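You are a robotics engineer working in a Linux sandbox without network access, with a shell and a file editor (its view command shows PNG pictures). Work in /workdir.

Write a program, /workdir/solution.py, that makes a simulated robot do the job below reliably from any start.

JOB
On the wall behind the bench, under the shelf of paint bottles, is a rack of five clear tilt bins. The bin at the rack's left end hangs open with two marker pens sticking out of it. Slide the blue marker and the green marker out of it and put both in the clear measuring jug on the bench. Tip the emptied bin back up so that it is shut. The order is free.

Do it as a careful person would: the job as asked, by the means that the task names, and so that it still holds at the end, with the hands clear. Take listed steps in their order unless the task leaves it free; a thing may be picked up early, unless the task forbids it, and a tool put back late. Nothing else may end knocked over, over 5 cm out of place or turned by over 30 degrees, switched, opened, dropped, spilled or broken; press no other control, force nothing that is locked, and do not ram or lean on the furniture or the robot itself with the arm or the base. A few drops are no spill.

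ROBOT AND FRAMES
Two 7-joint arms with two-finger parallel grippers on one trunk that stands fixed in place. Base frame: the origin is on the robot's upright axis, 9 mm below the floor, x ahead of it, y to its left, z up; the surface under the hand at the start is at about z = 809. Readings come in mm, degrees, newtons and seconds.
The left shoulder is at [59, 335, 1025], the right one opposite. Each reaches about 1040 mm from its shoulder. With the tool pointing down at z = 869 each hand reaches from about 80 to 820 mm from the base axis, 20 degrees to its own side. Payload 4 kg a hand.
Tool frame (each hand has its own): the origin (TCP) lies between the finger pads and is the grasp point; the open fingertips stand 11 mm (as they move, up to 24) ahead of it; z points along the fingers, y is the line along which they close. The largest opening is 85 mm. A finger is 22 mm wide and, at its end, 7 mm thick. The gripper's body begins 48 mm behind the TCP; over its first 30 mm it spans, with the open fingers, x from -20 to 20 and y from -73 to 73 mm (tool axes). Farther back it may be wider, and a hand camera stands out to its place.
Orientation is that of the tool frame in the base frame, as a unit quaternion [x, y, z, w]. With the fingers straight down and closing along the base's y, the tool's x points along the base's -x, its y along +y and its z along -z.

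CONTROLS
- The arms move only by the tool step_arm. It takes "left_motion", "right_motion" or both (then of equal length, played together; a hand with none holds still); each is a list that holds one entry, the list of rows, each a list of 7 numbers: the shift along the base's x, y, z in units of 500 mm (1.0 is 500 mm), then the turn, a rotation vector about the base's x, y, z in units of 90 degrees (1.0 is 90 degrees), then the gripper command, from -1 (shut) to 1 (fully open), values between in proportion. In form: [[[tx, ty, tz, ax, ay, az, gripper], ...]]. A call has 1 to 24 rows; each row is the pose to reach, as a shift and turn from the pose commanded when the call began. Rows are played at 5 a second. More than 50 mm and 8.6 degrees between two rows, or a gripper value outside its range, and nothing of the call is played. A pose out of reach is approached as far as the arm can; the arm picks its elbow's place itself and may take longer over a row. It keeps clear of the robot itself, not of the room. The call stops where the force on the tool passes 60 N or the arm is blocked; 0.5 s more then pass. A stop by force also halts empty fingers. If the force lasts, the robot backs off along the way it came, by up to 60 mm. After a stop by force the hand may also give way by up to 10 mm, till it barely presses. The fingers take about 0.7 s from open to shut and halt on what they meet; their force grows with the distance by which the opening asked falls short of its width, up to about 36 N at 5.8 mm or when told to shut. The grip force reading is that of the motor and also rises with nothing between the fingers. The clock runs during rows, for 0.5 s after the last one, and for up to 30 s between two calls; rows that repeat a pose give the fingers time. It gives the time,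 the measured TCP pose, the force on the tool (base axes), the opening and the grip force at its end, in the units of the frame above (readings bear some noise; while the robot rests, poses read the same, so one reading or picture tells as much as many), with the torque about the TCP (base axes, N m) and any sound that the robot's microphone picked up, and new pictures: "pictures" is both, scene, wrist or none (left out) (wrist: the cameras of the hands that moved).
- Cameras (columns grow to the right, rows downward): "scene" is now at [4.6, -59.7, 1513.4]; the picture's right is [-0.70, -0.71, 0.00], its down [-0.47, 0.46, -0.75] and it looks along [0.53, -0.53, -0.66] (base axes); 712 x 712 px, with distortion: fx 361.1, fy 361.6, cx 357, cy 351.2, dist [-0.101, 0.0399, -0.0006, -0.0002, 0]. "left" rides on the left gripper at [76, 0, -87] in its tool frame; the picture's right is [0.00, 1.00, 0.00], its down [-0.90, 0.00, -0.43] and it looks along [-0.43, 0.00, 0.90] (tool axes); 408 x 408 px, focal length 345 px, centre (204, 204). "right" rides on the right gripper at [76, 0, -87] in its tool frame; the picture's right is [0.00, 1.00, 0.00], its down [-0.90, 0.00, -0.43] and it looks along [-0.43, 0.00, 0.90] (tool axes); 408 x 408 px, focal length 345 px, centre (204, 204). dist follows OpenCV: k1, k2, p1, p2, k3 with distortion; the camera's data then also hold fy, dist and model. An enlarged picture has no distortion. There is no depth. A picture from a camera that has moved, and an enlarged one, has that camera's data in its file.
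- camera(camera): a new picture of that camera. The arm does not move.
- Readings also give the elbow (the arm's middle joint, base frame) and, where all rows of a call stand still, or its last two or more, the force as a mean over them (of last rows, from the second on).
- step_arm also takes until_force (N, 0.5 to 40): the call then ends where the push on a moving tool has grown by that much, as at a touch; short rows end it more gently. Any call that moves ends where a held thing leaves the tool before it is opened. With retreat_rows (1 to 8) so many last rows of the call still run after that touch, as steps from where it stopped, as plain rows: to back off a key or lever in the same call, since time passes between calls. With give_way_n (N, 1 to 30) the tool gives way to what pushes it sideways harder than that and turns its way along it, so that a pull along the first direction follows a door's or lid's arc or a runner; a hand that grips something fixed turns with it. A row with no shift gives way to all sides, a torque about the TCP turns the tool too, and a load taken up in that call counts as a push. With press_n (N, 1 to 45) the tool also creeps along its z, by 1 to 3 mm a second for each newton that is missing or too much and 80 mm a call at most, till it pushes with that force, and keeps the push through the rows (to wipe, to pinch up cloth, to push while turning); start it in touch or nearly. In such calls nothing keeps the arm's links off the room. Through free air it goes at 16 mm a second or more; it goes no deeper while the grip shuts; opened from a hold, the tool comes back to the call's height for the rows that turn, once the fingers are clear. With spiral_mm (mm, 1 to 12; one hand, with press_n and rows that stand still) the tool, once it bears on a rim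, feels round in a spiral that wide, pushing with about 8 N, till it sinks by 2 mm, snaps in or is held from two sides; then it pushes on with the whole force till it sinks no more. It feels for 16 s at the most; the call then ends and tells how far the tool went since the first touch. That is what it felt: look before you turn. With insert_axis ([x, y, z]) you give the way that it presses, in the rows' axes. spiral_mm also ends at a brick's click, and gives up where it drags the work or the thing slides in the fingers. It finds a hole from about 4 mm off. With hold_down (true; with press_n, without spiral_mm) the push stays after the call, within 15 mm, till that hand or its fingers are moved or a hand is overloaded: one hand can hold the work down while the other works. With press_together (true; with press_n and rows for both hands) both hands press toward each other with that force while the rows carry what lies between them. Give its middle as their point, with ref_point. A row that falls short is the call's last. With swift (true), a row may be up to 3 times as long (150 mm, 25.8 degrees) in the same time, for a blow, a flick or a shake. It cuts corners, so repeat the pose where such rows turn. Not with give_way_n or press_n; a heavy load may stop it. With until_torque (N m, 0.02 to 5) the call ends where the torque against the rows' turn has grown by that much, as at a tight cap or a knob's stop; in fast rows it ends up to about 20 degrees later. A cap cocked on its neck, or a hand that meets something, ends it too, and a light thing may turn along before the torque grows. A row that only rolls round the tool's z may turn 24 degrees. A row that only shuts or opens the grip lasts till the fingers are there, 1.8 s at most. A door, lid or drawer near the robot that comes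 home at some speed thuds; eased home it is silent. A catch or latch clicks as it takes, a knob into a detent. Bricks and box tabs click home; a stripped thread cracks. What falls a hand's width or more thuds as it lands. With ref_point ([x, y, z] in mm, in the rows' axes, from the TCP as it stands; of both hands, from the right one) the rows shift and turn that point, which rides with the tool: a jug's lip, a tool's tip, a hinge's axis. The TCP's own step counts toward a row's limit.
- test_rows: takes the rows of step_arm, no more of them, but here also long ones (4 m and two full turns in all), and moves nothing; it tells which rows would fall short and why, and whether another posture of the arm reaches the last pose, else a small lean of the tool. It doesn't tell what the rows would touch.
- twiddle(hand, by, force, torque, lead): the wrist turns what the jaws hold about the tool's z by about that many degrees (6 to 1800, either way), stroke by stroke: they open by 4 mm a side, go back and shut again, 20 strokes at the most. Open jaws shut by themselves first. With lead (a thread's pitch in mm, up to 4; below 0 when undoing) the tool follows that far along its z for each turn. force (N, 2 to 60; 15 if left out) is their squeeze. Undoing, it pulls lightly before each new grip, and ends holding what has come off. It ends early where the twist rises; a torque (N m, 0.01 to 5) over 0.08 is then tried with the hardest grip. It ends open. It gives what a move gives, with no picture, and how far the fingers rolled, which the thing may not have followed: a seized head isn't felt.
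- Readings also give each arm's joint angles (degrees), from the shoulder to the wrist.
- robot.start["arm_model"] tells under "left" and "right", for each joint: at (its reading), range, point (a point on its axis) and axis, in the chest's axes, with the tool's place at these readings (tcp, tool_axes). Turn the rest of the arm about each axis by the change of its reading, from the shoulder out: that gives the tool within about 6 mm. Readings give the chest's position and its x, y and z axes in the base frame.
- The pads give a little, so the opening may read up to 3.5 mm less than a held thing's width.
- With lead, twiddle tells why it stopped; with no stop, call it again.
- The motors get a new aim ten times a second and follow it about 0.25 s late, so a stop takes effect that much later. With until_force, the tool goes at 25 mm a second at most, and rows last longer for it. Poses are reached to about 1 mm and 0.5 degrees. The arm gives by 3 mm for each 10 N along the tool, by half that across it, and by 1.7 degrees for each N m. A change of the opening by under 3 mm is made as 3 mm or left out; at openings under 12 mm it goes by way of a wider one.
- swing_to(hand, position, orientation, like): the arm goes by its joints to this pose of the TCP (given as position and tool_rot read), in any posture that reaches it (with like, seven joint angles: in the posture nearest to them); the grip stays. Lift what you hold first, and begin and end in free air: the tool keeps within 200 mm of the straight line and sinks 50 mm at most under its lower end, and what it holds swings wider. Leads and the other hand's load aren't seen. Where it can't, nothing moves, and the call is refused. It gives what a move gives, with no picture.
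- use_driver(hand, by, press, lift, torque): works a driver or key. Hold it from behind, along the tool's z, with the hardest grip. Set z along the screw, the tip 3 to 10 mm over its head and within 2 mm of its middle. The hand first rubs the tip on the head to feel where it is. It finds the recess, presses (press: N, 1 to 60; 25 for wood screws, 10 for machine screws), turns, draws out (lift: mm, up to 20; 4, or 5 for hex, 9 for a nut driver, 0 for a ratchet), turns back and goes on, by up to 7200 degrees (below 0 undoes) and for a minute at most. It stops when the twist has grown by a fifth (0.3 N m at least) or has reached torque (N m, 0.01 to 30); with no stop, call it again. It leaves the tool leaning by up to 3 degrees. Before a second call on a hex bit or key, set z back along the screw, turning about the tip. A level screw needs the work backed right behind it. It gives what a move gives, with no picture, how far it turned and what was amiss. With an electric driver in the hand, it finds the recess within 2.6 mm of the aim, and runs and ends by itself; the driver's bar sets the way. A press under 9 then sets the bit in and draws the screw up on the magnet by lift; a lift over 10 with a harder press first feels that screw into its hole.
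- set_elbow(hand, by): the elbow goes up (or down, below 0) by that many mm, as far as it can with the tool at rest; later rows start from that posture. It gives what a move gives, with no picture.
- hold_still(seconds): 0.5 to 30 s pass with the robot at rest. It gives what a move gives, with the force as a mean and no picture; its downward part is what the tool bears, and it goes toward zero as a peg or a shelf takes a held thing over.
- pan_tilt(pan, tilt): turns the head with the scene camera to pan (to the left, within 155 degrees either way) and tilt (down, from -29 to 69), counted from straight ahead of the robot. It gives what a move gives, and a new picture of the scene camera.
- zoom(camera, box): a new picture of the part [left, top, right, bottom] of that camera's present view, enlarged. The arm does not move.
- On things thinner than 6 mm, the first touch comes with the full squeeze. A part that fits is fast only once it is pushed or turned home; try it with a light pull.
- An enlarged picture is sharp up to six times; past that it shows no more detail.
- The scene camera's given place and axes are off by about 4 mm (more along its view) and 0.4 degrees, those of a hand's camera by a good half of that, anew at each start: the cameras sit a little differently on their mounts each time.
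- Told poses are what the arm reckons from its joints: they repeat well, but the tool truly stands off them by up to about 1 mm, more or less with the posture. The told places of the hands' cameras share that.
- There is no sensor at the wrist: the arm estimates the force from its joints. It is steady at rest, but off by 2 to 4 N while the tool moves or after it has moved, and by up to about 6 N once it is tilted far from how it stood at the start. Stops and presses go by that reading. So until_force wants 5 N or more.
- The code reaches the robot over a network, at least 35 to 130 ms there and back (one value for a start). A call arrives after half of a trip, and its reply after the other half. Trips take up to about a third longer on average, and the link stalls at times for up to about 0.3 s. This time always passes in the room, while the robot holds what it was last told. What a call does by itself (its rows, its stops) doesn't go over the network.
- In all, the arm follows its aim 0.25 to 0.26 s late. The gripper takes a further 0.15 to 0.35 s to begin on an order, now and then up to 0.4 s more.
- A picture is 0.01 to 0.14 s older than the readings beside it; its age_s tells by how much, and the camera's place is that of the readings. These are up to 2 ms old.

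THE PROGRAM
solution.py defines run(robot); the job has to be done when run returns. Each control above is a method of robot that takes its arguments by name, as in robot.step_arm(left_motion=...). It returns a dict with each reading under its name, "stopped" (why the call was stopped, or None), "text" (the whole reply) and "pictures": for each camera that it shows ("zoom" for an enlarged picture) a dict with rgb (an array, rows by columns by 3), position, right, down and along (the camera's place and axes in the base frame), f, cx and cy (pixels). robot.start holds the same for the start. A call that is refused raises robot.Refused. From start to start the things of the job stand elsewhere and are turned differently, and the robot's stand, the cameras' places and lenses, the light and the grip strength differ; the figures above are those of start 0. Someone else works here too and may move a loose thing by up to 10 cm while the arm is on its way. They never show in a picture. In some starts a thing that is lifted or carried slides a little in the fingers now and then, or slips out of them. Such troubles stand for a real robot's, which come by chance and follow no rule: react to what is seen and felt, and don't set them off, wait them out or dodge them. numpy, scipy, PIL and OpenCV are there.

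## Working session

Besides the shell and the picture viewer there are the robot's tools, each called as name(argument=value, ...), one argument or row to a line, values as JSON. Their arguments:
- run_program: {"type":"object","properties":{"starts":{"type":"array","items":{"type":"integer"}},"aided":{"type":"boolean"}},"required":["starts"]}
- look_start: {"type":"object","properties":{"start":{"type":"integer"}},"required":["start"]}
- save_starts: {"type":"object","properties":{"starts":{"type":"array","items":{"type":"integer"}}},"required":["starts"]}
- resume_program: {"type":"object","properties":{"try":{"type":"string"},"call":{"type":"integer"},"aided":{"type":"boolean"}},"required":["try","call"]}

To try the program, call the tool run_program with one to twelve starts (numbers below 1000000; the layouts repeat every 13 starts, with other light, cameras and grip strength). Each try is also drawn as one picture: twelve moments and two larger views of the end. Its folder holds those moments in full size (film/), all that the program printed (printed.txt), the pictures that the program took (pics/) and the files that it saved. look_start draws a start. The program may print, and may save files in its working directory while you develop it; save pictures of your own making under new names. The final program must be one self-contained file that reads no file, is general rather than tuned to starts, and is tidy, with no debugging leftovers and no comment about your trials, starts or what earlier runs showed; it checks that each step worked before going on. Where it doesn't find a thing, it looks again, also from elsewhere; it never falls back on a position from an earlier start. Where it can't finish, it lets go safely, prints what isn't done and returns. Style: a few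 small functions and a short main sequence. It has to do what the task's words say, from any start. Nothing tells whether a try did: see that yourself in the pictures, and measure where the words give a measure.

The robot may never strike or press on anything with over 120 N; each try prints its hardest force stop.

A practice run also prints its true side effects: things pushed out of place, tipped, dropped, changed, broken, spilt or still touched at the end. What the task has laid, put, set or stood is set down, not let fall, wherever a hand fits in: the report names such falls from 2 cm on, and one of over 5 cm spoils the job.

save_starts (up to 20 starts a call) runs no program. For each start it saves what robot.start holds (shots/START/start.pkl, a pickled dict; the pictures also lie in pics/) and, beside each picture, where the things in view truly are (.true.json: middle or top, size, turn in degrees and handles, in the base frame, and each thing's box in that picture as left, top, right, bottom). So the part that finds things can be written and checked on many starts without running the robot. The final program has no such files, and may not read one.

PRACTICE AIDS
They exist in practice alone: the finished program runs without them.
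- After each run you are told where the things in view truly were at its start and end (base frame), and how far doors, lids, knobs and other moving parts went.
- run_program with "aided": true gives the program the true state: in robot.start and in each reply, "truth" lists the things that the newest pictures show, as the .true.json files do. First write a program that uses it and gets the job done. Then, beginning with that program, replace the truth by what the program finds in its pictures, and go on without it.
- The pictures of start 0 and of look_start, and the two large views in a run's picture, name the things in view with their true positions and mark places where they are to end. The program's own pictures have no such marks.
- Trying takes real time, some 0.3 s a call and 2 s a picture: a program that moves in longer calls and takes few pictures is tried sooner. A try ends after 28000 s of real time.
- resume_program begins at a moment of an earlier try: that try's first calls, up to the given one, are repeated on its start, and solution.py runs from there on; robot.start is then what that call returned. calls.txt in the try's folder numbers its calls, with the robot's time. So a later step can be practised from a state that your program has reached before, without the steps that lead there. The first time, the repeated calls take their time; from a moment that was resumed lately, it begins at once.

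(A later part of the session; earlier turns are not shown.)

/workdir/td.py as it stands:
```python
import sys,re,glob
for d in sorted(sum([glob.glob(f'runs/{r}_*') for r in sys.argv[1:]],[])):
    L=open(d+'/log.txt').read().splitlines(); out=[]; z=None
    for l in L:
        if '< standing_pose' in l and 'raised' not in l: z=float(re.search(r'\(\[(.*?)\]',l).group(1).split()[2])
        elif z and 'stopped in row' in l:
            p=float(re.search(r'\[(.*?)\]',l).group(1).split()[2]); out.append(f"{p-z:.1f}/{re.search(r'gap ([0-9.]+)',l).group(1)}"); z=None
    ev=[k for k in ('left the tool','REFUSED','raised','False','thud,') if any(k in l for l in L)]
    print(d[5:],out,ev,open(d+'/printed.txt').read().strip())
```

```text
truly, at the end (base frame, mm): marker pen middle [670.0, -202.0, 873.0], turned 15.0 degrees; measuring jug middle [663.0, -216.0, 876.0], turned -148.0 degrees; marker pen middle [672.0, -226.0, 875.0], turned -58.0 degrees; first confetti bin middle [886.0, -552.0, 1145.0], turned to -0.0 degrees (shut 0.0, open 38.0); first mica bin middle [790.0, -632.0, 1145.0], turned to -0.0 degrees (shut 0.0, open 38.0); mica jar middle [815.0, -623.0, 1136.0], turned -157.0 degrees; glitter jar middle [886.0, -549.0, 1388.0], turned -155.0 degrees; glitter jar middle [837.0, -588.0, 1388.0], turned -160.0 degrees; mica jar middle [776.0, -655.0, 1136.0], turned -143.0 degrees; glitter jar middle [790.0, -630.0, 1388.0], turned -152.0 degrees; acrylic paint bottle middle [968.0, -481.0, 1413.0], turned -139.0 degrees; glitter jar middle [743.0, -669.0, 1388.0], turned -144.0 degrees; acrylic paint bottle middle [1002.0, -452.0, 1413.0], turned -128.0 degrees; drying cabinet door middle [633.0, -411.0, 924.0], turned to 0.0 degrees (shut 0.0, open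 115.0); acrylic paint bottle middle [1037.0, -422.0, 1413.0], turned -146.0 degrees; mug press clamp lever middle [983.0, -318.0, 978.0], turned to 0.0 degrees (shut 0.0, open 50.0)
truly, parts that move: first confetti bin turns from 0 (shut) to 38 (open) degrees: 38 at the start, -0 to 38 on the way, -0 at the end; drying cabinet start key slides from 0 (shut) to 4 (open) mm: -0 at the start, -0 to -0 on the way, -0 at the end; drying cabinet door turns from 0 (shut) to 115 (open) degrees: 0 at the start, 0 to 0 on the way, 0 at the end; first mica bin turns from 0 (shut) to 38 (open) degrees: -0 at the start, -0 to -0 on the way, -0 at the end; mug press clamp lever turns from 0 (shut) to 50 (open) degrees: 0 at the start, 0 to 0 on the way, 0 at the end; first flock bin turns from 0 (shut) to 38 (open) degrees: -0 at the start, -0 to -0 on the way, -0 at the end; mug press power switch turns from 0 (shut) to 40 (open) degrees: -0 at the start, -0 to -0 on the way, -0 at the end; mug press heater jaw slides from 0 (shut) to 5 (open) mm: -0 at the start, -0 to -0 on the way, -0 at the end

start 2: the program ran to its end; ended at 101 s after 70 calls; force stops 0; side effects: none; picture: runs/026_start2/film.png
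truly, at the start (base frame, mm): measuring jug middle [210.0, -604.0, 878.0], turned -95.0 degrees; drying cabinet door middle [96.0, -731.0, 926.0], turned to 0.0 degrees (shut 0.0, open 115.0); drying cabinet start key middle [-88.0, -723.0, 905.0], slid to -0.0 (shut 0.0, open 4.0); drying cabinet middle [52.0, -867.0, 925.0], turned 176.0 degrees; first mica bin middle [55.0, -1000.0, 1147.0], turned to -0.0 degrees (shut 0.0, open 38.0); first flock bin middle [-70.0, -991.0, 1147.0], turned to -0.0 degrees (shut 0.0, open 38.0); flock jar middle [-46.0, -1001.0, 1138.0], turned 168.0 degrees; flock jar middle [-96.0, -998.0, 1138.0], turned 155.0 degrees; wet watercolor card middle [45.0, -501.0, 806.0], turned 176.0 degrees; sand jar middle [-170.0, -992.0, 1138.0], turned 174.0 degrees; first sand bin middle [-195.0, -982.0, 1147.0], turned to -0.0 degrees (shut 0.0, open 38.0); glitter jar middle [-5.0, -993.0, 1390.0], turned 172.0 degrees; sand jar middle [-220.0, -989.0, 1138.0], turned -164.0 degrees; mug press clamp lever middle [412.0, -908.0, 980.0], turned to 0.0 degrees (shut 0.0, open 50.0)
truly, at the end (base frame, mm): marker pen middle [213.0, -582.0, 872.0], turned 180.0 degrees; measuring jug middle [211.0, -604.0, 878.0], turned -97.0 degrees; marker pen middle [193.0, -574.0, 878.0], turned -111.0 degrees; first confetti bin middle [179.0, -1009.0, 1147.0], turned to -0.0 degrees (shut 0.0, open 38.0); glitter jar middle [182.0, -1006.0, 1390.0], turned 161.0 degrees; first mica bin middle [55.0, -1000.0, 1147.0], turned to -0.0 degrees (shut 0.0, open 38.0); mica jar middle [79.0, -1010.0, 1138.0], turned 159.0 degrees; glitter jar middle [119.0, -1000.0, 1390.0], turned 156.0 degrees; mica jar middle [29.0, -1007.0, 1138.0], turned 173.0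 degrees; glitter jar middle [56.0, -998.0, 1390.0], turned 164.0 degrees; acrylic paint bottle middle [288.0, -1014.0, 1415.0], turned 177.0 degrees; acrylic paint bottle middle [332.0, -1017.0, 1415.0], turned -172.0 degrees; glitter jar middle [-5.0, -993.0, 1390.0], turned 172.0 degrees; flock jar middle [-46.0, -1001.0, 1138.0], turned 168.0 degrees; drying cabinet door middle [96.0, -731.0, 926.0], turned to 0.0 degrees (shut 0.0, open 115.0); acrylic paint bottle middle [379.0, -1020.0, 1415.0], turned 170.0 degrees
truly, parts that move: drying cabinet door turns from 0 (shut) to 115 (open) degrees: 0 at the start, 0 to 0 on the way, 0 at the end; drying cabinet start key slides from 0 (shut) to 4 (open) mm: -0 at the start, -0 to -0 on the way, -0 at the end; first mica bin turns from 0 (shut) to 38 (open) degrees: -0 at the start, -0 to -0 on the way, -0 at the end; first flock bin turns from 0 (shut) to 38 (open) degrees: -0 at the start, -0 to -0 on the way, -0 at the end; first sand bin turns from 0 (shut) to 38 (open) degrees: -0 at the start, -0 to -0 on the way, -0 at the end; mug press clamp lever turns from 0 (shut) to 50 (open) degrees: 0 at the start, 0 to 0 on the way, 0 at the end; first confetti bin turns from 0 (shut) to 38 (open) degrees: 38 at the start, -0 to 38 on the way, -0 at the end; mug press power switch turns from 0 (shut) to 40 (open) degrees: -0 at the start, -0 to -0 on the way, -0 at the end

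start 203: the program ran to its end; ended at 113 s after 67 calls; force stops 0; side effects: none; picture: runs/026_start203/film.png
truly, at the start (base frame, mm): marker pen middle [535.0, 789.0, 1167.0], turned 47.0 degrees; measuring jug middle [297.0, 483.0, 870.0], turned 161.0 degrees; marker pen middle [571.0, 755.0, 1167.0], turned 47.0 degrees; first confetti bin middle [578.0, 798.0, 1146.0], turned to 38.0 degrees (shut 0.0, open 38.0); drying cabinet door middle [487.0, 551.0, 919.0], turned to 0.0 degrees (shut 0.0, open 115.0); wet watercolor card middle [380.0, 340.0, 799.0], turned -43.0 degrees; drying cabinet start key middle [624.0, 428.0, 898.0], slid to -0.0 (shut 0.0, open 4.0); staple strip middle [569.0, -489.0, 802.0], turned -143.0 degrees; drying cabinet middle [607.0, 628.0, 918.0], turned -43.0 degrees; filled resin mold middle [592.0, 141.0, 804.0], turned 46.0 degrees; booklet pages middle [452.0, -613.0, 799.0], turned -135.0 degrees
truly, at the end (base frame, mm): marker pen middle [310.0, 474.0, 867.0], turned 42.0 degrees; measuring jug middle [297.0, 483.0, 870.0], turned 161.0 degrees; marker pen middle [331.0, 476.0, 870.0], turned 99.0 degrees; first confetti bin middle [597.0, 818.0, 1140.0], turned to -0.0 degrees (shut 0.0, open 38.0); glitter jar middle [594.0, 818.0, 1383.0], turned -58.0 degrees; mica jar middle [676.0, 757.0, 1130.0], turned -60.0 degrees; first mica bin middle [688.0, 733.0, 1140.0], turned to -0.0 degrees (shut 0.0, open 38.0); glitter jar middle [638.0, 774.0, 1383.0], turned -63.0 degrees; mica jar middle [712.0, 722.0, 1130.0], turned -46.0 degrees; glitter jar middle [686.0, 733.0, 1383.0], turned -55.0 degrees; acrylic paint bottle middle [516.0, 891.0, 1408.0], turned -42.0 degrees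; acrylic paint bottle middle [483.0, 921.0, 1408.0], turned -31.0 degrees; glitter jar middle [730.0, 690.0, 1383.0], turned -48.0 degrees; acrylic paint bottle middle [450.0, 953.0, 1408.0], turned -49.0 degrees; flock jar middle [767.0, 671.0, 1130.0], turned -51.0 degrees; drying cabinet door middle [487.0, 551.0, 919.0], turned to 0.0 degrees (shut 0.0, open 115.0)
truly, parts that move: first confetti bin turns from 0 (shut) to 38 (open) degrees: 38 at the start, -0 to 38 on the way, -0 at the end; drying cabinet door turns from 0 (shut) to 115 (open) degrees: 0 at the start, 0 to 0 on the way, 0 at the end; drying cabinet start key slides from 0 (shut) to 4 (open) mm: -0 at the start, -0 to -0 on the way, -0 at the end; first mica bin turns from 0 (shut) to 38 (open) degrees: -0 at the start, -0 to -0 on the way, -0 at the end; first flock bin turns from 0 (shut) to 38 (open) degrees: -0 at the start, -0 to -0 on the way, -0 at the end; mug press clamp lever turns from 0 (shut) to 50 (open) degrees: 0 at the start, 0 to 0 on the way, 0 at the end; mug press power switch turns from 0 (shut) to 40 (open) degrees: -0 at the start, -0 to -0 on the way, -0 at the end

start 206: the program ran to its end; ended at 103 s after 67 calls; force stops 0; side effects: none; picture: runs/026_start206/film.png
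truly, at the start (base frame, mm): marker pen middle [698.0, 304.0, 1176.0], turned 2.0 degrees; measuring jug middle [376.0, 288.0, 880.0], turned 106.0 degrees; marker pen middle [700.0, 254.0, 1176.0], turned 2.0 degrees; first confetti bin middle [735.0, 280.0, 1155.0], turned to 38.0 degrees (shut 0.0, open 38.0); drying cabinet door middle [495.0, 170.0, 928.0], turned to 0.0 degrees (shut 0.0, open 115.0); battery pack middle [387.0, -431.0, 838.0], turned -78.0 degrees; filled resin mold middle [283.0, -294.0, 813.0], turned -5.0 degrees; mug press clamp lever middle [639.0, 502.0, 982.0], turned to 0.0 degrees (shut 0.0, open 50.0); misprinted card middle [261.0, 436.0, 808.0], turned -88.0 degrees; resin lamp start key middle [637.0, -263.0, 901.0], slid to -0.0 (shut 0.0, open 4.0); filled resin mold middle [280.0, -194.0, 813.0], turned 1.0 degrees; mug press power switch middle [635.0, 458.0, 864.0], turned to -0.0 degrees (shut 0.0, open 40.0); wrapped mug blank middle [256.0, 606.0, 855.0], turned -88.0 degrees; resin lamp middle [666.0, -222.0, 852.0], turned -88.0 degrees; drying cabinet start key middle [506.0, -14.0, 907.0], slid to -0.0 (shut 0.0, open 4.0); resin lamp tray middle [637.0, -223.0, 831.0], slid to 0.0 (shut 0.0, open 105.0)
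truly, at the end (base frame, mm): marker pen middle [364.0, 271.0, 881.0], turned 41.0 degrees; measuring jug middle [376.0, 288.0, 880.0], turned 106.0 degrees; marker pen middle [380.0, 255.0, 882.0], turned 42.0 degrees; first confetti bin middle [763.0, 281.0, 1149.0], turned to -0.0 degrees (shut 0.0, open 38.0); glitter jar middle [760.0, 283.0, 1392.0], turned -103.0 degrees; first mica bin middle [767.0, 156.0, 1149.0], turned to -0.0 degrees (shut 0.0, open 38.0); mica jar middle [775.0, 181.0, 1140.0], turned -105.0 degrees; glitter jar middle [761.0, 220.0, 1392.0], turned -109.0 degrees; mica jar middle [776.0, 131.0, 1140.0], turned -91.0 degrees; glitter jar middle [765.0, 157.0, 1392.0], turned -100.0 degrees; acrylic paint bottle middle [757.0, 389.0, 1417.0], turned -88.0 degrees; battery pack middle [387.0, -431.0, 838.0], turned -78.0 degrees; acrylic paint bottle middle [755.0, 434.0, 1417.0], turned -76.0 degrees; glitter jar middle [766.0, 96.0, 1392.0], turned -93.0 degrees; filled resin mold middle [283.0, -294.0, 813.0], turned -5.0 degrees; flock jar middle [778.0, 56.0, 1140.0], turned -96.0 degrees
truly, parts that move: first confetti bin turns from 0 (shut) to 38 (open) degrees: 38 at the start, -0 to 38 on the way, -0 at the end; drying cabinet door turns from 0 (shut) to 115 (open) degrees: 0 at the start, 0 to 0 on the way, 0 at the end; mug press clamp lever turns from 0 (shut) to 50 (open) degrees: 0 at the start, 0 to 0 on the way, 0 at the end; resin lamp start key slides from 0 (shut) to 4 (open) mm: -0 at the start, -0 to -0 on the way, -0 at the end; mug press power switch turns from 0 (shut) to 40 (open) degrees: -0 at the start, -0 to -0 on the way, -0 at the end; drying cabinet start key slides from 0 (shut) to 4 (open) mm: -0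 at the start, -0 to -0 on the way, -0 at the end; resin lamp tray slides from 0 (shut) to 105 (open) mm: 0 at the start, 0 to 0 on the way, 0 at the end; first chalk bin turns from 0 (shut) to 38 (open) degrees: -0 at the start, -0 to -0 on the way, -0 at the end

start 101: the program ran to its end; ended at 99 s after 67 calls; force stops 0; side effects: none; picture: runs/026_start101/film.png
truly, at the start (base frame, mm): marker pen middle [729.0, 356.0, 1169.0], turned 0.0 degrees; measuring jug middle [409.0, 299.0, 873.0], turned -169.0 degrees; marker pen middle [729.0, 306.0, 1169.0], turned 0.0 degrees; first confetti bin middle [765.0, 331.0, 1149.0], turned to 38.0 degrees (shut 0.0, open 38.0); drying cabinet door middle [523.0, 227.0, 921.0], turned to 0.0 degrees (shut 0.0, open 115.0); battery pack middle [400.0, -371.0, 832.0], turned -80.0 degrees; filled resin mold middle [299.0, -232.0, 807.0], turned -6.0 degrees; misprinted card middle [295.0, 498.0, 801.0], turned -90.0 degrees; wet watercolor card middle [297.0, 158.0, 801.0], turned -90.0 degrees; resin lamp start key middle [654.0, -210.0, 894.0], slid to -0.0 (shut 0.0, open 4.0); filled resin mold middle [298.0, -132.0, 807.0], turned 0.0 degrees; kraft gift bag middle [456.0, -631.0, 891.0]; drying cabinet start key middle [529.0, 43.0, 901.0], slid to -0.0 (shut 0.0, open 4.0); mug press clamp lever middle [674.0, 556.0, 975.0], turned to 0.0 degrees (shut 0.0, open 50.0); drying cabinet middle [662.0, 193.0, 921.0], turned -90.0 degrees; mug press power switch middle [670.0, 511.0, 857.0], turned to -0.0 degrees (shut 0.0, open 40.0)
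truly, at the end (base frame, mm): marker pen middle [416.0, 303.0, 870.0], turned 45.0 degrees; measuring jug middle [409.0, 298.0, 873.0], turned -168.0 degrees; marker pen middle [429.0, 284.0, 872.0], turned 34.0 degrees; first confetti bin middle [793.0, 331.0, 1142.0], turned to -0.0 degrees (shut 0.0, open 38.0); glitter jar middle [791.0, 334.0, 1386.0], turned -105.0 degrees; mica jar middle [802.0, 231.0, 1133.0], turned -106.0 degrees; first mica bin middle [794.0, 206.0, 1142.0], turned to -0.0 degrees (shut 0.0, open 38.0); glitter jar middle [789.0, 271.0, 1386.0], turned -110.0 degrees; mica jar middle [803.0, 181.0, 1133.0], turned -93.0 degrees; glitter jar middle [792.0, 208.0, 1386.0], turned -101.0 degrees; acrylic paint bottle middle [790.0, 440.0, 1411.0], turned -89.0 degrees; battery pack middle [400.0, -371.0, 832.0], turned -80.0 degrees; acrylic paint bottle middle [789.0, 485.0, 1411.0], turned -78.0 degrees; glitter jar middle [791.0, 147.0, 1386.0], turned -94.0 degrees; flock jar middle [803.0, 106.0, 1133.0], turned -97.0 degrees; drying cabinet door middle [523.0, 227.0, 921.0], turned to 0.0 degrees (shut 0.0, open 115.0)
truly, parts that move: first confetti bin turns from 0 (shut) to 38 (open) degrees: 38 at the start, -0 to 38 on the way, -0 at the end; drying cabinet door turns from 0 (shut) to 115 (open) degrees: 0 at the start, 0 to 0 on the way, 0 at the end; resin lamp start key slides from 0 (shut) to 4 (open) mm: -0 at the start, -0 to -0 on the way, -0 at the end; drying cabinet start key slides from 0 (shut) to 4 (open) mm: -0 at the start, -0 to -0 on the way, -0 at the end; mug press clamp lever turns from 0 (shut) to 50 (open) degrees: 0 at the start, 0 to 0 on the way, 0 at the end; mug press power switch turns from 0 (shut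) to 40 (open) degrees: -0 at the start, -0 to -0 on the way, -0 at the end; resin lamp tray slides from 0 (shut) to 105 (open) mm: 0 at the start, 0 to 0 on the way, 0 at the end; first mica bin turns from 0 (shut) to 38 (open) degrees: -0 at the start, -0 to -0 on the way, -0 at the end

start 214: the program ran to its end; ended at 107 s after 67 calls; force stops 0; side effects: none; picture: runs/026_start214/film.png
truly, at the start (base frame, mm): marker pen middle [687.0, -556.0, 1167.0], turned -49.0 degrees; measuring jug middle [454.0, -288.0, 871.0], turned 40.0 degrees; marker pen middle [650.0, -589.0, 1167.0], turned -49.0 degrees; first confetti bin middle [692.0, -600.0, 1146.0], turned to 38.0 degrees (shut 0.0, open 38.0); drying cabinet start key middle [320.0, -612.0, 898.0], slid to -0.0 (shut 0.0, open 4.0); first sand bin middle [429.0, -869.0, 1140.0], turned to -0.0 degrees (shut 0.0, open 38.0); first chalk bin middle [336.0, -952.0, 1140.0], turned to -0.0 degrees (shut 0.0, open 38.0); sand jar middle [417.0, -892.0, 1131.0], turned -118.0 degrees; chalk jar middle [360.0, -942.0, 1131.0], turned -115.0 degrees; sand jar middle [454.0, -859.0, 1131.0], turned -141.0 degrees; resin lamp middle [262.0, -868.0, 843.0], turned -139.0 degrees; resin lamp tray middle [242.0, -846.0, 822.0], slid to 0.0 (shut 0.0, open 105.0); filled resin mold middle [37.0, -553.0, 804.0], turned -49.0 degrees; flock jar middle [510.0, -809.0, 1131.0], turned -159.0 degrees; first flock bin middle [523.0, -786.0, 1140.0], turned to -0.0 degrees (shut 0.0, open 38.0); drying cabinet middle [520.0, -613.0, 918.0], turned -139.0 degrees
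truly, at the end (base frame, mm): marker pen middle [447.0, -280.0, 872.0], turned -64.0 degrees; measuring jug middle [454.0, -288.0, 871.0], turned 40.0 degrees; marker pen middle [427.0, -293.0, 872.0], turned -69.0 degrees; first confetti bin middle [711.0, -621.0, 1140.0], turned to -0.0 degrees (shut 0.0, open 38.0); glitter jar middle [711.0, -617.0, 1383.0], turned -153.0 degrees; first mica bin middle [617.0, -703.0, 1140.0], turned to -0.0 degrees (shut 0.0, open 38.0); mica jar middle [642.0, -694.0, 1131.0], turned -155.0 degrees; glitter jar middle [663.0, -658.0, 1383.0], turned -159.0 degrees; mica jar middle [604.0, -727.0, 1131.0], turned -141.0 degrees; glitter jar middle [617.0, -701.0, 1383.0], turned -150.0 degrees; acrylic paint bottle middle [791.0, -547.0, 1408.0], turned -138.0 degrees; acrylic paint bottle middle [824.0, -517.0, 1408.0], turned -127.0 degrees; glitter jar middle [571.0, -741.0, 1383.0], turned -143.0 degrees; flock jar middle [548.0, -776.0, 1131.0], turned -146.0 degrees; drying cabinet door middle [454.0, -486.0, 919.0], turned to 0.0 degrees (shut 0.0, open 115.0); first flock bin middle [523.0, -786.0, 1140.0], turned to -0.0 degrees (shut 0.0, open 38.0)
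truly, parts that move: first confetti bin turns from 0 (shut) to 38 (open) degrees: 38 at the start, -0 to 38 on the way, -0 at the end; drying cabinet start key slides from 0 (shut) to 4 (open) mm: -0 at the start, -0 to -0 on the way, -0 at the end; first sand bin turns from 0 (shut) to 38 (open) degrees: -0 at the start, -0 to -0 on the way, -0 at the end; first chalk bin turns from 0 (shut) to 38 (open) degrees: -0 at the start, -0 to -0 on the way, -0 at the end; resin lamp tray slides from 0 (shut) to 105 (open) mm: 0 at the start, 0 to 0 on the way, 0 at the end; first flock bin turns from 0 (shut) to 38 (open) degrees: -0 at the start, -0 to -0 on the way, -0 at the end; drying cabinet door turns from 0 (shut) to 115 (open) degrees: 0 at the start, 0 to 0 on the way, 0 at the end; first mica bin turns from 0 (shut) to 38 (open) degrees: -0 at the start, -0 to -0 on the way, -0 at the end
```

```bash
cd /workdir && python3 td.py 026; for d in runs/026_*; do echo "== $d"; sed '/< find_rack/q' $d/log.txt | grep -E 'swing|zoom|spot' | cut -c1-85 | tr -s ' '; done
```

```text
026_start101 ['0.5/17.6', '0.0/17.6'] [] 
026_start106 ['-0.1/17.2', '2.6/17.2'] [] 
026_start2 ['-3.5/15.6', '-1.1/17.7'] [] 
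026_start203 ['-0.9/17.5', '-1.2/17.5'] [] 
026_start206 ['-0.3/17.6', '1.4/17.6'] [] 
026_start214 ['-0.7/17.2', '4.0/17.2'] [] 
026_start232 ['3.2/15.5', '1.9/15.5'] [] 
026_start233 ['0.8/17.6', '-0.9/17.6'] [] 
026_start257 ['-0.2/17.6', '0.7/17.6'] [] 
026_start26 ['-1.0/15.5', '5.0/15.2'] [] 
026_start302 ['-1.8/15.5', '1.0/15.1'] [] 
026_start303 ['0.9/15.5', '-0.1/17.2'] [] 
== runs/026_start101
2 zoom
 < spot_rack [] Rack([ 790.8 331.9 1100.8],1.1)
3 swing_to l 0 9.6 [ 299.5 334.3 1174.9] J [-20 1 -20 83 0 110 0] F [0.3, -1.
== runs/026_start106
2 zoom
 < spot_rack [] Rack([ 869.3 -103.3 1100.8],-4.3)
3 swing_to l 0 9.7 [ 160. 552.4 1174.8] J [-76 1 -10 83 0 110 0] F [-0.1, -0
4 swing_to r 0 17.9 [ 290.4 -269.2 1174.5] J [ -4 1 -20 83 0 110 0] F [-0.4, 0
== runs/026_start2
2 zoom
3 swing_to r 0 6.6 [ 559.4 -335.2 1174.3] J [ 0 18 0 60 0 90 1] F [-0.8, -1.2, 0.0
5 zoom
 < spot_rack [] Rack([ 186.2 -1007.8 1100.8],265.2)
6 swing_to r 0 11.7 [ 103.2 -571.3 1174.5] J [ 31 -29 70 84 18 116 -38] F [0.6, -1
== runs/026_start203
2 zoom
 < spot_rack [] Rack([ 574.1 807.4 1100.8],51.5)
3 swing_to l 0 10.3 [ 235.7 497. 1175. ] J [-16 0 26 84 0 110 1] F [1.8, -1
== runs/026_start206
2 zoom
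 < spot_rack [] Rack([ 759.8 288.6 1100.8],1.9)
3 swing_to l 0 10.0 [ 298.6 319.1 1174.8] J [-20 1 -23 83 0 110 0] F [0.5, 2.
== runs/026_start214
2 zoom
 < spot_rack [] Rack([ 694.6 -601.2 1100.8],-47.6)
3 swing_to r 0 7.5 [ 280.6 -427.6 1174.9] J [-19 0 4 83 0 110 1] F [-2.1, 0.
== runs/026_start232
2 zoom
 < spot_rack [] Rack([ 826.2 28.8 1100.8],1.3)
3 swing_to r 0 8.6 [ 160.3 -552.6 1175. ] J [ 0 0 66 84 0 110 2] F [1.2, 1.4
4 swing_to l 0 16.9 [ 282. 246.1 1175.3] J [ 0 1 -21 83 0 110 0] F [1.1, 0.
== runs/026_start233
2 zoom
 < spot_rack [] Rack([ 724.4 -686.9 1100.8],-8.0)
3 swing_to r 0 7.7 [ 271.3 -446.8 1174.8] J [-40 1 -11 83 0 110 0] F [0.2, 0.7
== runs/026_start257
2 zoom
 < spot_rack [] Rack([ 824.8 -121.4 1100.8],0.3)
3 swing_to l 0 10.0 [ 160.6 552.3 1175.2] J [-47 1 18 83 0 110 1] F [-1.0, -
4 swing_to r 0 17.3 [ 290.2 -270.2 1175.4] J [ 24 0 10 84 0 110 1] F [-0.3, 0
== runs/026_start26
2 zoom
 < spot_rack [] Rack([ 891.5 -553. 1100.8],-51.2)
3 swing_to r 0 9.7 [ 290.8 -395.7 1174.7] J [-36 1 -21 83 0 110 0] F [-0.9, -1
== runs/026_start302
2 zoom
 < spot_rack [] Rack([ 856.3 -162.3 1100.8],2.9)
3 swing_to r 0 8.8 [ 293.5 -284.2 1174.8] J [ 23 0 12 84 0 110 1] F [0.6, 0.9
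== runs/026_start303
2 zoom
3 swing_to r 0 10.3 [ 121.1 -566.4 1175.3] J [ -3 0 73 84 0 110 1] F [0.0, -2
5 zoom
 < spot_rack [] Rack([ 834.4 -413.7 1100.8],2.4)
6 swing_to r 0 15.6 [ 297.4 -359.1 1175. ] J [ 28 0 36 84 0 110 1] F [-1.0, -
```

```bash
cd /workdir && cp main.py solution.py && wc -l solution.py && cat solution.py
```

```text
586 solution.py
"""Moves the blue and the green marker from the open tilt bin to the jug, then shuts the bin.

Lengths are in mm and angles in degrees. Image points are complex numbers, column + row * 1j.
"""
from collections import namedtuple
from contextlib import suppress
from itertools import combinations, product

import cv2
import numpy as np
from scipy import ndimage
from scipy.spatial.transform import Rotation

UP = np.array([0.0, 0.0, 1.0])
OPEN = 85
CAP_TINT = {"blue": 0.22 + 0.115j, "green": 0.36 - 0.64j}  # log(G / R) + log(B / G) * 1j
CAP_HEIGHT = 1218    # of the markers' upper caps, roughly: enough to aim the hand's camera
BIN_SLOPE = 38       # of the open bin's front, from upright
BENCH = -304         # this and the next two are heights over the bin's hinge
CABINET_TOP = -64
LABEL_HEIGHTS = range(78, 92, 2)
JUG_FLOOR = (49, 4)  # radius and height
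JUG_RIM = (59, 144)
FURNITURE = {        # boxes in the rack's frame, by two corners
    "cabinet": ((-50, -99, BENCH), (325, 257, CABINET_TOP)),
    "door handle": ((210, 257, -250), (260, 295, -115)),
    "mug press": ((-380, -99, BENCH), (-170, 200, -70)),
    "rack": ((-65, -99, 0), (565, 25, 125)),
    "open bin": ((-58, 0, 40), (58, 95, 135)),
    "shelf": ((-999, -99, 237), (999, 40, 999)),
    "wall": ((-999, -99, BENCH), (999, -90, 999)),
}
# Balls in the tool's frame, by centre and radius: fingers, knuckles, body, camera, wrist.
HAND_SHAPE = np.array([(0, 24, 5, 14), (0, -24, 5, 14), (0, 42, -50, 22), (0, -42, -50, 22), (0, 0, -100, 40),
                       (-45, 0, -85, 26), (78, 0, -100, 26), (0, 0, -190, 50), (0, 0, -300, 70)])

# A marker is taken at pos and rot; the hand comes from, and leaves by, pos + way. tip is its far end.
Grasp = namedtuple("Grasp", "pos rot way tip")


class Failed(Exception):
    """The job cannot go on."""


class Slipped(Exception):
    """The marker is not between the fingers. The hand is in free air."""


# ---------------------------------------------------------------- geometry

def length(v):
    return np.linalg.norm(v, axis=-1)


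def heading(yaw):
    return np.array([np.cos(np.radians(yaw)), np.sin(np.radians(yaw)), 0.0])


def bearing(v):
    return np.degrees(np.arctan2(v[1], v[0]))


def tool(yaw, tilt):
    """The fingers tilted from straight down toward the heading, with the camera on that side."""
    return Rotation.from_euler("ZYZ", [yaw, 180 - tilt, 180], degrees=True)


class Rack:
    """A frame (right, out, up) on the open bin's hinge, from the upper caps of the markers in it."""

    def __init__(self, blue, green):
        middle = (blue + green) / 2
        self.yaw = max(bearing(green - blue) + np.array([90, -90]), key=lambda yaw: heading(yaw) @ middle)
        self.right, self.out = heading(self.yaw - 90), -heading(self.yaw)
        self.hinge = middle - self.on_front(BIN_SLOPE, 142.5, -8)

    def at(self, right, out, up):
        return self.hinge + right * self.right + out * self.out + up * UP

    def local(self, points):
        return (points - self.hinge) @ np.c_[self.right, self.out, UP]

    def on_front(self, angle, along, off=0):
        """From the hinge to a point by the bin's front, when the bin is open by that angle."""
        sin, cos = np.sin(np.radians(angle)), np.cos(np.radians(angle))
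        return (along * sin + off * cos) * self.out + (along * cos - off * sin) * UP

    def settled(self, cap):
        """A cap that is seen at about the level of the bench or the cabinet's top rests on it."""
        drop = min(self.local(cap)[2] - 9 - np.array([BENCH, CABINET_TOP]), key=abs)
        return cap - drop * UP if abs(drop) < 14 else cap

    def skew(self, hand):
        """How far a hand turns from facing the wall, to reach the bin from far to one side."""
        return np.interp(self.local(hand.shoulder)[0], [-500, -220, 220, 500], [-15, 0, 0, 15])


def clearance(rack, pos, rot, jug=None):
    """The least room between the hand and the furniture, and the jug if that is given."""
    centres = pos + rot.apply(HAND_SHAPE[:, :3])
    local = rack.local(centres)
    gaps = [length(local - local.clip(*box)) for box in FURNITURE.values()]
    if jug is not None:
        beyond = np.c_[length((centres - jug)[:, :2]), centres[:, 2] - jug[2]] - JUG_RIM
        gaps.append(length(beyond.clip(0)))
    return (np.array(gaps) - HAND_SHAPE[:, 3]).min()


# ---------------------------------------------------------------- vision

def project(pic, points):
    seen = points - pic["position"]
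    flat = (seen @ pic["right"] + 1j * (seen @ pic["down"])) / np.maximum(seen @ pic["along"], 1)
    return pic["cx"] - 0.5 + 1j * (pic["cy"] - 0.5) + pic["f"] * flat


def tint(pic):
    """Each pixel's colour without its brightness, balanced on the coolest pale surfaces."""
    rgb = cv2.GaussianBlur(pic["rgb"].astype(np.float32), (0, 0), 1.2).transpose(2, 0, 1)
    r, g, b = np.log(rgb + 8)
    tints = (g - r) + 1j * (b - g)
    pale = ndimage.uniform_filter(tints, 9)[::4, ::4]
    pale = pale[abs(pale) < 0.3]
    white = pale[np.argsort(pale.real + pale.imag)][int(0.85 * pale.size):int(0.97 * pale.size)]
    tints -= white.mean() if white.size else 0
    red_burnt, _, blue_burnt = rgb > 246
    return np.select([red_burnt, blue_burnt], [0, tints.real * (1 + 0.5j)], tints)


def cap_rays(pic, colour):
    """For each patch of the caps' colour: its ray, and its size at a depth of 1."""
    likeness = tint(pic) / CAP_TINT[colour]
    mask = (likeness.real > 0.55) & (likeness.real < 2) & (abs(np.angle(likeness)) < 0.5)
    mask = cv2.morphologyEx(mask.astype(np.uint8), cv2.MORPH_OPEN, np.ones((3, 3)))
    _, _, stats, centres = cv2.connectedComponentsWithStats(mask)
    axes = np.array([pic["right"], pic["down"]]) / pic["f"]
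    return [(pic["along"] + (centre + 0.5 - [pic["cx"], pic["cy"]]) @ axes, np.sqrt(area) / pic["f"])
            for centre, area in zip(centres[1:], stats[1:, cv2.CC_STAT_AREA]) if area >= 20]


def caps_in_stereo(pics, colour):
    """The middles of the caps of that colour that both pictures show, the highest first."""
    eyes = np.array([pic["position"] for pic in pics])
    caps = []
    for (ray0, size0), (ray1, size1) in product(*(cap_rays(pic, colour) for pic in pics)):
        depths = np.linalg.lstsq(np.c_[ray0, -ray1], eyes[1] - eyes[0], rcond=None)[0]
        ends, sizes = eyes + depths[:, None] * [ray0, ray1], depths * [size0, size1]
        if length(ends[0] - ends[1]) < 6 and 10 < min(sizes) and max(sizes) < 28:
            caps.append(ends.mean(axis=0))
    return sorted(caps, key=lambda cap: -cap[2])


def marker_among(caps):
    """Two of the caps that are as far apart as a marker's, or None."""
    return next((pair for pair in combinations(caps, 2) if 105 < length(pair[0] - pair[1]) < 140), None)


def rack_in_scene(pic):
    """The rack, roughly, from a blue and a green cap side by side; None if they don't show."""
    drop = CAP_HEIGHT - pic["position"][2]
    blue, green = ([pic["position"] + ray * drop / ray[2] for ray, size in cap_rays(pic, colour)
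                    if ray[2] < -0.2 and 14 < size * drop / ray[2] < 26] for colour in CAP_TINT)
    return next((Rack(b, g) for b, g in product(blue, green) if 35 < length(b - g) < 70), None)


def edge_field(pic, faint):
    """Edge directions as doubled angles, for either the faint edges of clear plastic or bold ones."""
    image = cv2.GaussianBlur(np.log(pic["rgb"].astype(np.float32) + 25), (0, 0), 0.9)
    slope = cv2.Sobel(image, -1, 1, 0) + 1j * cv2.Sobel(image, -1, 0, 1)
    field = ndimage.gaussian_filter((slope ** 2).sum(axis=2), 1)
    energy = ndimage.gaussian_filter((abs(slope) ** 2).sum(axis=2), 1) + 1e-6
    if faint:
        return field / (energy + 1.5 * np.median(energy)) / (1 + energy ** 2)
    return field / (energy + 1)


def edge_match(pic, field, lines):
    """How well each line of points runs along the picture's edges, from -1 to 1."""
    points = project(pic, lines)
    steps = np.diff(points)
    middles = points[..., 1:] - steps / 2
    edges = ndimage.map_coordinates(field, [middles.imag, middles.real], order=1)
    return (-edges * np.conj(steps / (abs(steps) + 1e-9)) ** 2).real.mean(axis=-1)


def jug_in(pic, near, reach, least):
    """The middle of the jug's base, where its floor and rim fit clearly best and well enough; or None."""
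    grid = np.arange(-reach, reach + 1, 2.5)
    places = near + np.array(list(product(grid, grid, [0])))
    circle = np.array([heading(yaw) for yaw in range(0, 361, 9)])
    field = edge_field(pic, faint=True)
    floor, rim = (edge_match(pic, field, places[:, None] + radius * circle + height * UP).clip(0)
                  for radius, height in (JUG_FLOOR, JUG_RIM))
    scores = np.sqrt(floor * rim)
    best = places[scores.argmax()]
    rival = scores[length(places - best) > 20].max()
    return best if scores.max() > max(least, 1.3 * rival) else None


def looks_shut(pic, rack):
    """Whether the lettering of the bin's label shows as high as it does on an upright front."""
    rows = project(pic, np.array([[rack.at(right, 0, up) for right in range(-24, 25, 2)] for up in LABEL_HEIGHTS]))
    light = ndimage.map_coordinates(np.log(pic["rgb"].mean(axis=2) + 8), [rows.imag, rows.real], order=1)
    return np.median(abs(np.diff(light)), axis=1).max() > 0.08


# ---------------------------------------------------------------- the arm

class Hand:
    def __init__(self, robot, side):
        self.robot, self.side, self.reply = robot, side, robot.start
        self.sign = 1 if side == "left" else -1
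        self.shoulder = np.array([59.0, 335.0 * self.sign, 1025.0])
        self.opening = OPEN
        self.camera_error = np.zeros(3)

    @property
    def pos(self):
        return np.array(self.reply[self.side + "_position"])

    @property
    def rot(self):
        return Rotation.from_quat(self.reply[self.side + "_tool_rot"])

    def holds(self):
        return self.opening == 0 and 12 < self.reply[self.side + "_finger_gap"] < 24

    def is_at(self, pos, rot):
        return length(pos - self.pos) < 8 and np.degrees((rot * self.rot.inv()).magnitude()) < 4

    def motion(self, poses):
        rows = [[*(pos - self.pos) / 500, *(rot * self.rot.inv()).as_rotvec(degrees=True) / 90,
                 2 * self.opening / OPEN - 1] for pos, rot in poses]
        return {self.side + "_motion": [np.array(rows).tolist()]}

    def play(self, poses, **options):
        """Goes through the poses; tells whether something stopped the hand."""
        self.reply = self.robot.step_arm(**self.motion(poses), **options)
        return bool(self.reply["stopped"])

    def glide(self, pos, rot, step, **options):
        """Goes straight toward the pose; tells whether something stopped the hand."""
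        for _ in range(4):
            shift, turn = pos - self.pos, (rot * self.rot.inv()).as_rotvec()
            count = int(max(length(shift) / step, np.degrees(length(turn)) / 7)) + 1
            stopped = self.play([(self.pos + part * shift, Rotation.from_rotvec(part * turn) * self.rot)
                                 for part in np.arange(1, count + 1)[:24] / count], **options)
            if stopped or count <= 24:
                break
        return stopped

    def swing(self, pos, rot):
        """Goes to the pose by the joints, into a posture with the elbow up and leaning toward it."""
        posture = [-bearing(pos - self.shoulder), 20, 0, 80, 0, 60, 0]
        self.reply = self.robot.swing_to(hand=self.side, position=pos.tolist(),
                                         orientation=rot.as_quat().tolist(), like=posture)

    def park(self, yaw, reach=240, tilt=-15):
        """Turns the arm to that heading; by default with the hand tucked in, so that it needs little room."""
        with suppress(self.robot.Refused):
            self.swing(self.shoulder + reach * heading(yaw) + 150 * UP, tool(yaw, tilt))

    def move(self, pos, rot, step=40):
        """Reaches the pose through free air, with whatever the hand holds, or raises."""
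        held = self.holds()
        stopped = self.glide(pos, rot, step)
        if held and not self.holds():
            self.glide(pos, rot, step)
        elif not stopped and not self.is_at(pos, rot):
            self.swing(pos, rot)
        if held and not self.holds():
            raise Slipped
        if not self.is_at(pos, rot):
            raise Failed("the hand's way is blocked")

    def ready_for(self, *poses):
        """Whether the hand can pass through the poses, if need be from a new posture at the first."""
        verdict = self.robot.test_rows(**self.motion(poses))["text"]
        if "short" in verdict and "no clear posture" not in verdict:
            with suppress(self.robot.Refused):
                self.swing(*poses[0])
                verdict = self.robot.test_rows(**self.motion(poses))["text"]
        return "short" not in verdict

    def grip(self, opening):
        self.opening = opening
        self.play([(self.pos, self.rot)] * 2)

    def look(self):
        pic = self.robot.camera(camera=self.side)["pictures"][self.side]
        return dict(pic, position=pic["position"] - self.rot.apply(self.camera_error))

    def look_from(self, pos, rot):
        """A picture from the pose, or from as near to it as the arm comes."""
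        with suppress(self.robot.Refused):
            self.move(pos, rot)
        return self.look()

    def look_twice(self, pos, rot):
        """Two pictures with open fingers, from either side of the pose."""
        self.opening = OPEN
        return [self.look_from(pos + rot.apply([0, aside, 0]), rot) for aside in (-35, 35)]

    def calibrate(self, pic):
        """Finds how the camera sits on its mount from where it sees the open fingers."""
        corners = [(11, 49.5, -15), (10, 49.5, 10), (10, 42.5, 10), (-10, 42.5, 10), (-11, 42.5, -15)]
        outline = np.concatenate([np.linspace(a, b, 8, endpoint=False) for a, b in zip(corners, corners[1:])])
        errors = np.array(list(product(range(-9, 10), range(-9, 10), range(-13, 14))), float)
        field = edge_field(pic, faint=False)
        origins = self.pos + self.rot.apply(errors)[:, None]
        scores = sum(edge_match(pic, field, origins + self.rot.apply(outline * [1, k, 1])) for k in (-1, 1))
        self.camera_error = errors[scores.argmax()]

    def easy_yaw(self, point, yaw):
        """The heading nearest to yaw at which the wrist is comfortable over the point."""
        def strain(turn):
            wrist = (point - 164 * heading(yaw + turn) - self.shoulder)[:2]
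            return abs(turn) + 3 * max(0, 250 - length(wrist), length(wrist) - 480) - 0.05 * wrist[0]

        return yaw + min(range(-90, 91, 10), key=strain)


# ---------------------------------------------------------------- finding things

def before_bin(hand, rack, back, up, tilt):
    """A pose that faces the bin's mouth from that far back and that high over the hinge."""
    yaw = rack.yaw + rack.skew(hand)
    return rack.at(0, 80, up) - back * heading(yaw), tool(yaw, tilt)


def over_bench(hand, rack, point, height):
    """A pose that high over the bench, clear of the rack, that looks down on the point."""
    right, out, _ = rack.local(point)
    above = rack.at(right, max(out, 210), BENCH + height)
    yaw = hand.easy_yaw(above, rack.yaw)
    return above - 70 * heading(yaw), tool(yaw, 32)


def rack_toward(robot, pan):
    robot.pan_tilt(pan=pan, tilt=25)
    return rack_in_scene(robot.zoom(camera="scene", box=[186, 166, 526, 506])["pictures"]["zoom"])


def spot_rack(robot, hands):
    """Looks round for the two markers, if need be with the nearer arm out of the head's view."""
    pan = robot.start["head pan, tilt"][0]
    nearer = max(hands, key=lambda hand: hand.sign * pan)
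    aside, ahead = [75 * nearer.sign], [0, 500, 10]
    rack = rack_toward(robot, pan)
    for place in (aside, ahead) if abs(pan) < 65 else (ahead, aside):
        if not rack:
            nearer.park(*place)
            rack = rack_toward(robot, pan) or rack_toward(robot, pan - 30) or rack_toward(robot, pan + 30)
    if not rack:
        raise Failed("the bin with the markers is not in sight")
    return rack


def choose_hand(hands, rack):
    """Turns the nearer arm toward the bin, and the other one aside if it is in the way."""
    work = rack.at(0, 300, 0)
    hand, idle = sorted(hands, key=lambda hand: length(hand.shoulder - work))
    if length(idle.pos - work) < 520:
        idle.park(65 * idle.sign)
    hand.park(bearing(rack.hinge - hand.shoulder))
    return hand


def caps_in_bin(hand, rack, colours):
    """By colour, the upper cap of each of those markers that sticks out of the bin."""
    found = {}
    for view in ((85, 175, 52), (110, 140, 65), (60, 190, 45)):
        missing = [colour for colour in colours if colour not in found]
        if not missing:
            break
        pics = hand.look_twice(*before_bin(hand, rack, *view))
        found.update({colour: cap for colour in missing for cap in caps_in_stereo(pics, colour)[:1]
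                      if np.all(abs(rack.local(cap) - [0, 80, 117]) < [85, 75, 30])})
    return found


def find_rack(robot):
    """The hand that is to do the job, and the rack as that hand's camera measures it."""
    hands = [Hand(robot, side) for side in ("left", "right")]
    rough = spot_rack(robot, hands)
    hand = choose_hand(hands, rough)
    hand.calibrate(hand.look_from(*before_bin(hand, rough, 120, 175, 52)))
    caps = caps_in_bin(hand, rough, CAP_TINT)
    if len(caps) < 2:
        raise Failed("the hand's camera does not see both markers")
    return hand, Rack(**caps)


def find_jug(hand, rack):
    for right, out in ((-60, 380), (-180, 400), (80, 400), (-60, 460), (-300, 380), (200, 380)):
        point = rack.at(right, out, BENCH)
        jug = jug_in(hand.look_from(*over_bench(hand, rack, point, 410)), point, 220, 0.33)
        if jug is not None:
            return jug
    raise Failed("the jug is not in sight")


def follow_jug(hand, rack, jug):
    """Updates jug in place, till a look from close by shows it where it was last seen."""
    for _ in range(6):
        seen = jug_in(hand.look_from(*over_bench(hand, rack, jug, 330)), jug, 130, 0.26)
        steady = seen is not None and length(seen - jug) < 8
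        jug[:] = find_jug(hand, rack) if seen is None else seen
        if steady:
            return
    raise Failed("the jug cannot be made out")


def jug_has_gone(hand, jug):
    """Whether the jug is missing from under the lowered hand. Only a camera that looks down can tell."""
    pic = hand.look()
    return pic["along"][2] < -0.9 and jug_in(pic, jug, 25, 0.16) is None


def is_in_jug(hand, rack, jug, colour):
    for height in (330, 280):
        caps = caps_in_stereo(hand.look_twice(*over_bench(hand, rack, jug, height)), colour)
        follow_jug(hand, rack, jug)
        if any(z < JUG_RIM[1] + 6 and np.hypot(x, y) < JUG_FLOOR[0] + z / 8
               for x, y, z in (cap - jug for cap in caps)):
            return True
    return False


def find_fallen(hand, rack, colour):
    """The two caps of a marker that lies on the cabinet or the bench, or None."""
    caps = []
    for right, out in product((0, -170, 170, -340, 340), (210, 430)):
        view = over_bench(hand, rack, rack.at(right, out, BENCH), 440)
        caps += caps_in_stereo(hand.look_twice(*view), colour)
        if marker_among(caps):
            middle = np.mean(marker_among(caps), axis=0)
            view = over_bench(hand, rack, middle, 300 if rack.local(middle)[1] > 260 else 440)
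            caps = caps_in_stereo(hand.look_twice(*view), colour) + caps
            return marker_among([rack.settled(cap) for cap in caps])
    return None


# ---------------------------------------------------------------- choosing poses

def grasp_in_bin(hand, rack, cap):
    axis = rack.on_front(BIN_SLOPE, 1)
    rot = Rotation.from_rotvec(2 * rack.skew(hand) * axis, degrees=True) * tool(rack.yaw, 60)
    grasp = Grasp(cap - 9 * axis, rot, 130 * axis, cap - 142 * axis)
    return grasp if hand.ready_for((grasp.pos + grasp.way, rot), (grasp.pos, rot)) else None


def grasp_fallen(hand, rack, jug, caps):
    """A slanted fingertip hold on one cap, such that the hand can later stand the marker up."""
    from_wall = max(0, 160 - min(rack.local(cap)[1] for cap in caps))
    for room, tilt, (near, far) in product((12, 0), (50, 35, 20), (caps, caps[::-1])):
        axis = (far - near) / length(far - near)
        rot = tool(bearing(axis), tilt + np.degrees(np.arcsin(axis[2])))
        pos = near + 7 * axis - 14 * UP - rot.apply([-11, 0, 24])
        way = max(140, 20 - rack.local(pos)[2]) * UP + from_wall * rack.out
        free = all(clearance(rack, place, rot, jug) > room for place in np.linspace(pos + 20 * UP, pos + way, 9))
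        if free and axis[2] < 0.2 and hand.ready_for((pos + way, rot), (pos, rot)):
            return Grasp(pos, rot, way, far + 15 * axis)
    return None


def choose_grasp(hand, rack, jug, colour):
    """How to take that marker from the bin, or else from where it has fallen; None if it can't be."""
    in_bin = caps_in_bin(hand, rack, [colour])
    if in_bin:
        return grasp_in_bin(hand, rack, in_bin[colour])
    caps = find_fallen(hand, rack, colour)
    return caps and grasp_fallen(hand, rack, jug, caps)


def standing_pose(hand, rack, jug, tip, ahead, right):
    """A pose in which the held marker stands nearly upright at that spot of the jug's floor."""
    slant = np.degrees(np.arctan2(-tip[0], tip[2]))
    lean = np.clip(32 - slant, -19, 19)
    ahead, right = np.sign(lean) * ahead + 0.4 * lean, right * (1 - abs(lean) / 40)
    for yaw in hand.easy_yaw(jug, rack.yaw) + np.array([0, 30, -30, 60, -60, 90, -90, 120, -120]):
        rot = tool(yaw, slant + lean)
        pos = jug + ahead * heading(yaw) + right * heading(yaw - 90) + JUG_FLOOR[1] * UP - rot.apply(tip)
        if clearance(rack, pos, rot) > 10 and hand.ready_for((pos + 170 * UP, rot), (pos, rot)):
            return pos, rot
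    raise Failed("the jug is out of reach")


# ---------------------------------------------------------------- the steps

def take(hand, grasp):
    """Grips the marker and draws it clear; gives its far end in the tool's frame."""
    pos, rot, way, tip = grasp
    hand.opening = 40
    hand.move(pos + way, rot)
    if hand.glide(pos, rot, 10, until_force=7):
        hand.glide(hand.pos + 2 * way / length(way), rot, 10)
    if length(hand.pos - pos) < 15:
        hand.grip(0)
    tip = hand.rot.inv().apply(tip - hand.pos)
    hand.move(pos + way, rot, step=20)
    if not hand.holds():
        raise Slipped
    return tip


def put_back(hand, grasp):
    """Sets a held marker down where it was taken, and lets go."""
    pos, rot, way, _ = grasp
    with suppress(Failed, Slipped, hand.robot.Refused):
        hand.glide(np.r_[hand.pos[:2], max(hand.pos[2], (pos + way)[2])], hand.rot, 20)
        hand.move(pos + way, rot)
        hand.glide(pos, rot, 10, until_force=7)
        hand.grip(40)
        hand.move(pos + way, rot)


def stand_in_jug(hand, rack, jug, tip, side):
    """Lowers the marker till it stands on the jug's floor, and only then lets go.

    An early touch is tried again at another spot, with more slack for a slide in the fingers.
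    """
    hand.move(*over_bench(hand, rack, jug, 410))
    for ahead, right, slack in ((18, 20, 14), (11, 28, 28), (24, 0, 35), (18, -20, 42)):
        follow_jug(hand, rack, jug)
        pos, rot = standing_pose(hand, rack, jug, tip, ahead, side * right)
        hand.move(pos + 170 * UP, rot)
        touched = hand.holds() and hand.glide(pos - 20 * UP, rot, 10, until_force=6)
        if touched and hand.holds() and hand.pos[2] < pos[2] + slack and not jug_has_gone(hand, jug):
            hand.grip(32)
        hand.move(pos + 170 * UP, rot, step=25)
        if not hand.holds():
            return
    raise Failed("the marker does not go down into the jug")


def move_marker(hand, rack, jug, colour):
    """Brings one marker to the jug, taking it up again if it slips; tells whether it is there."""
    for _ in range(5):
        grasp = choose_grasp(hand, rack, jug, colour)
        if not grasp:
            break
        try:
            with suppress(Slipped):
                stand_in_jug(hand, rack, jug, take(hand, grasp), side=-1 if colour == "blue" else 1)
        finally:
            if hand.holds():
                put_back(hand, grasp)
        if is_in_jug(hand, rack, jug, colour):
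            return True
    return False


def shut_bin(hand, rack):
    """Pushes the bin's front along its arc to its stop; tells whether it is felt and seen to be shut."""
    view = before_bin(hand, rack, 110, 130, 70)
    rot = tool(rack.yaw + rack.skew(hand), 65)
    hinge = rack.hinge - rot.apply([11, 0, 24])  # where the TCP is when the fingertips are on the hinge
    arc = [hinge + rack.on_front(angle, 75, 2) for angle in np.linspace(BIN_SLOPE + 4, -12, 24)]
    for force in (15, 25, 35):
        hand.grip(0)
        hand.ready_for(view, (arc[0], rot), (arc[-1], rot))
        hand.move(arc[0] + 50 * rack.out - 5 * UP, rot)
        hand.move(arc[0] + 20 * rack.out - 5 * UP, rot)
        home = hand.play([(pos, rot) for pos in arc], until_force=force) and (hand.pos - hinge) @ rack.out < 8
        hand.glide(hand.pos + 60 * rack.out, rot, 30)
        if looks_shut(hand.look_from(*view), rack) and home:
            return True
    return False


def run(robot):
    to_move, shut = list(CAP_TINT), False
    try:
        hand, rack = find_rack(robot)
        jug = find_jug(hand, rack)
        for colour in CAP_TINT:
            if move_marker(hand, rack, jug, colour):
                to_move.remove(colour)
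        shut = not caps_in_bin(hand, rack, to_move) and shut_bin(hand, rack)
    except (Failed, robot.Refused) as reason:
        print(f"Stopped: {reason}.")
    for colour in to_move:
        print(f"Not done: the {colour} marker is not in the jug.")
    if not shut:
        print("Not done: the bin is not shut.")
```

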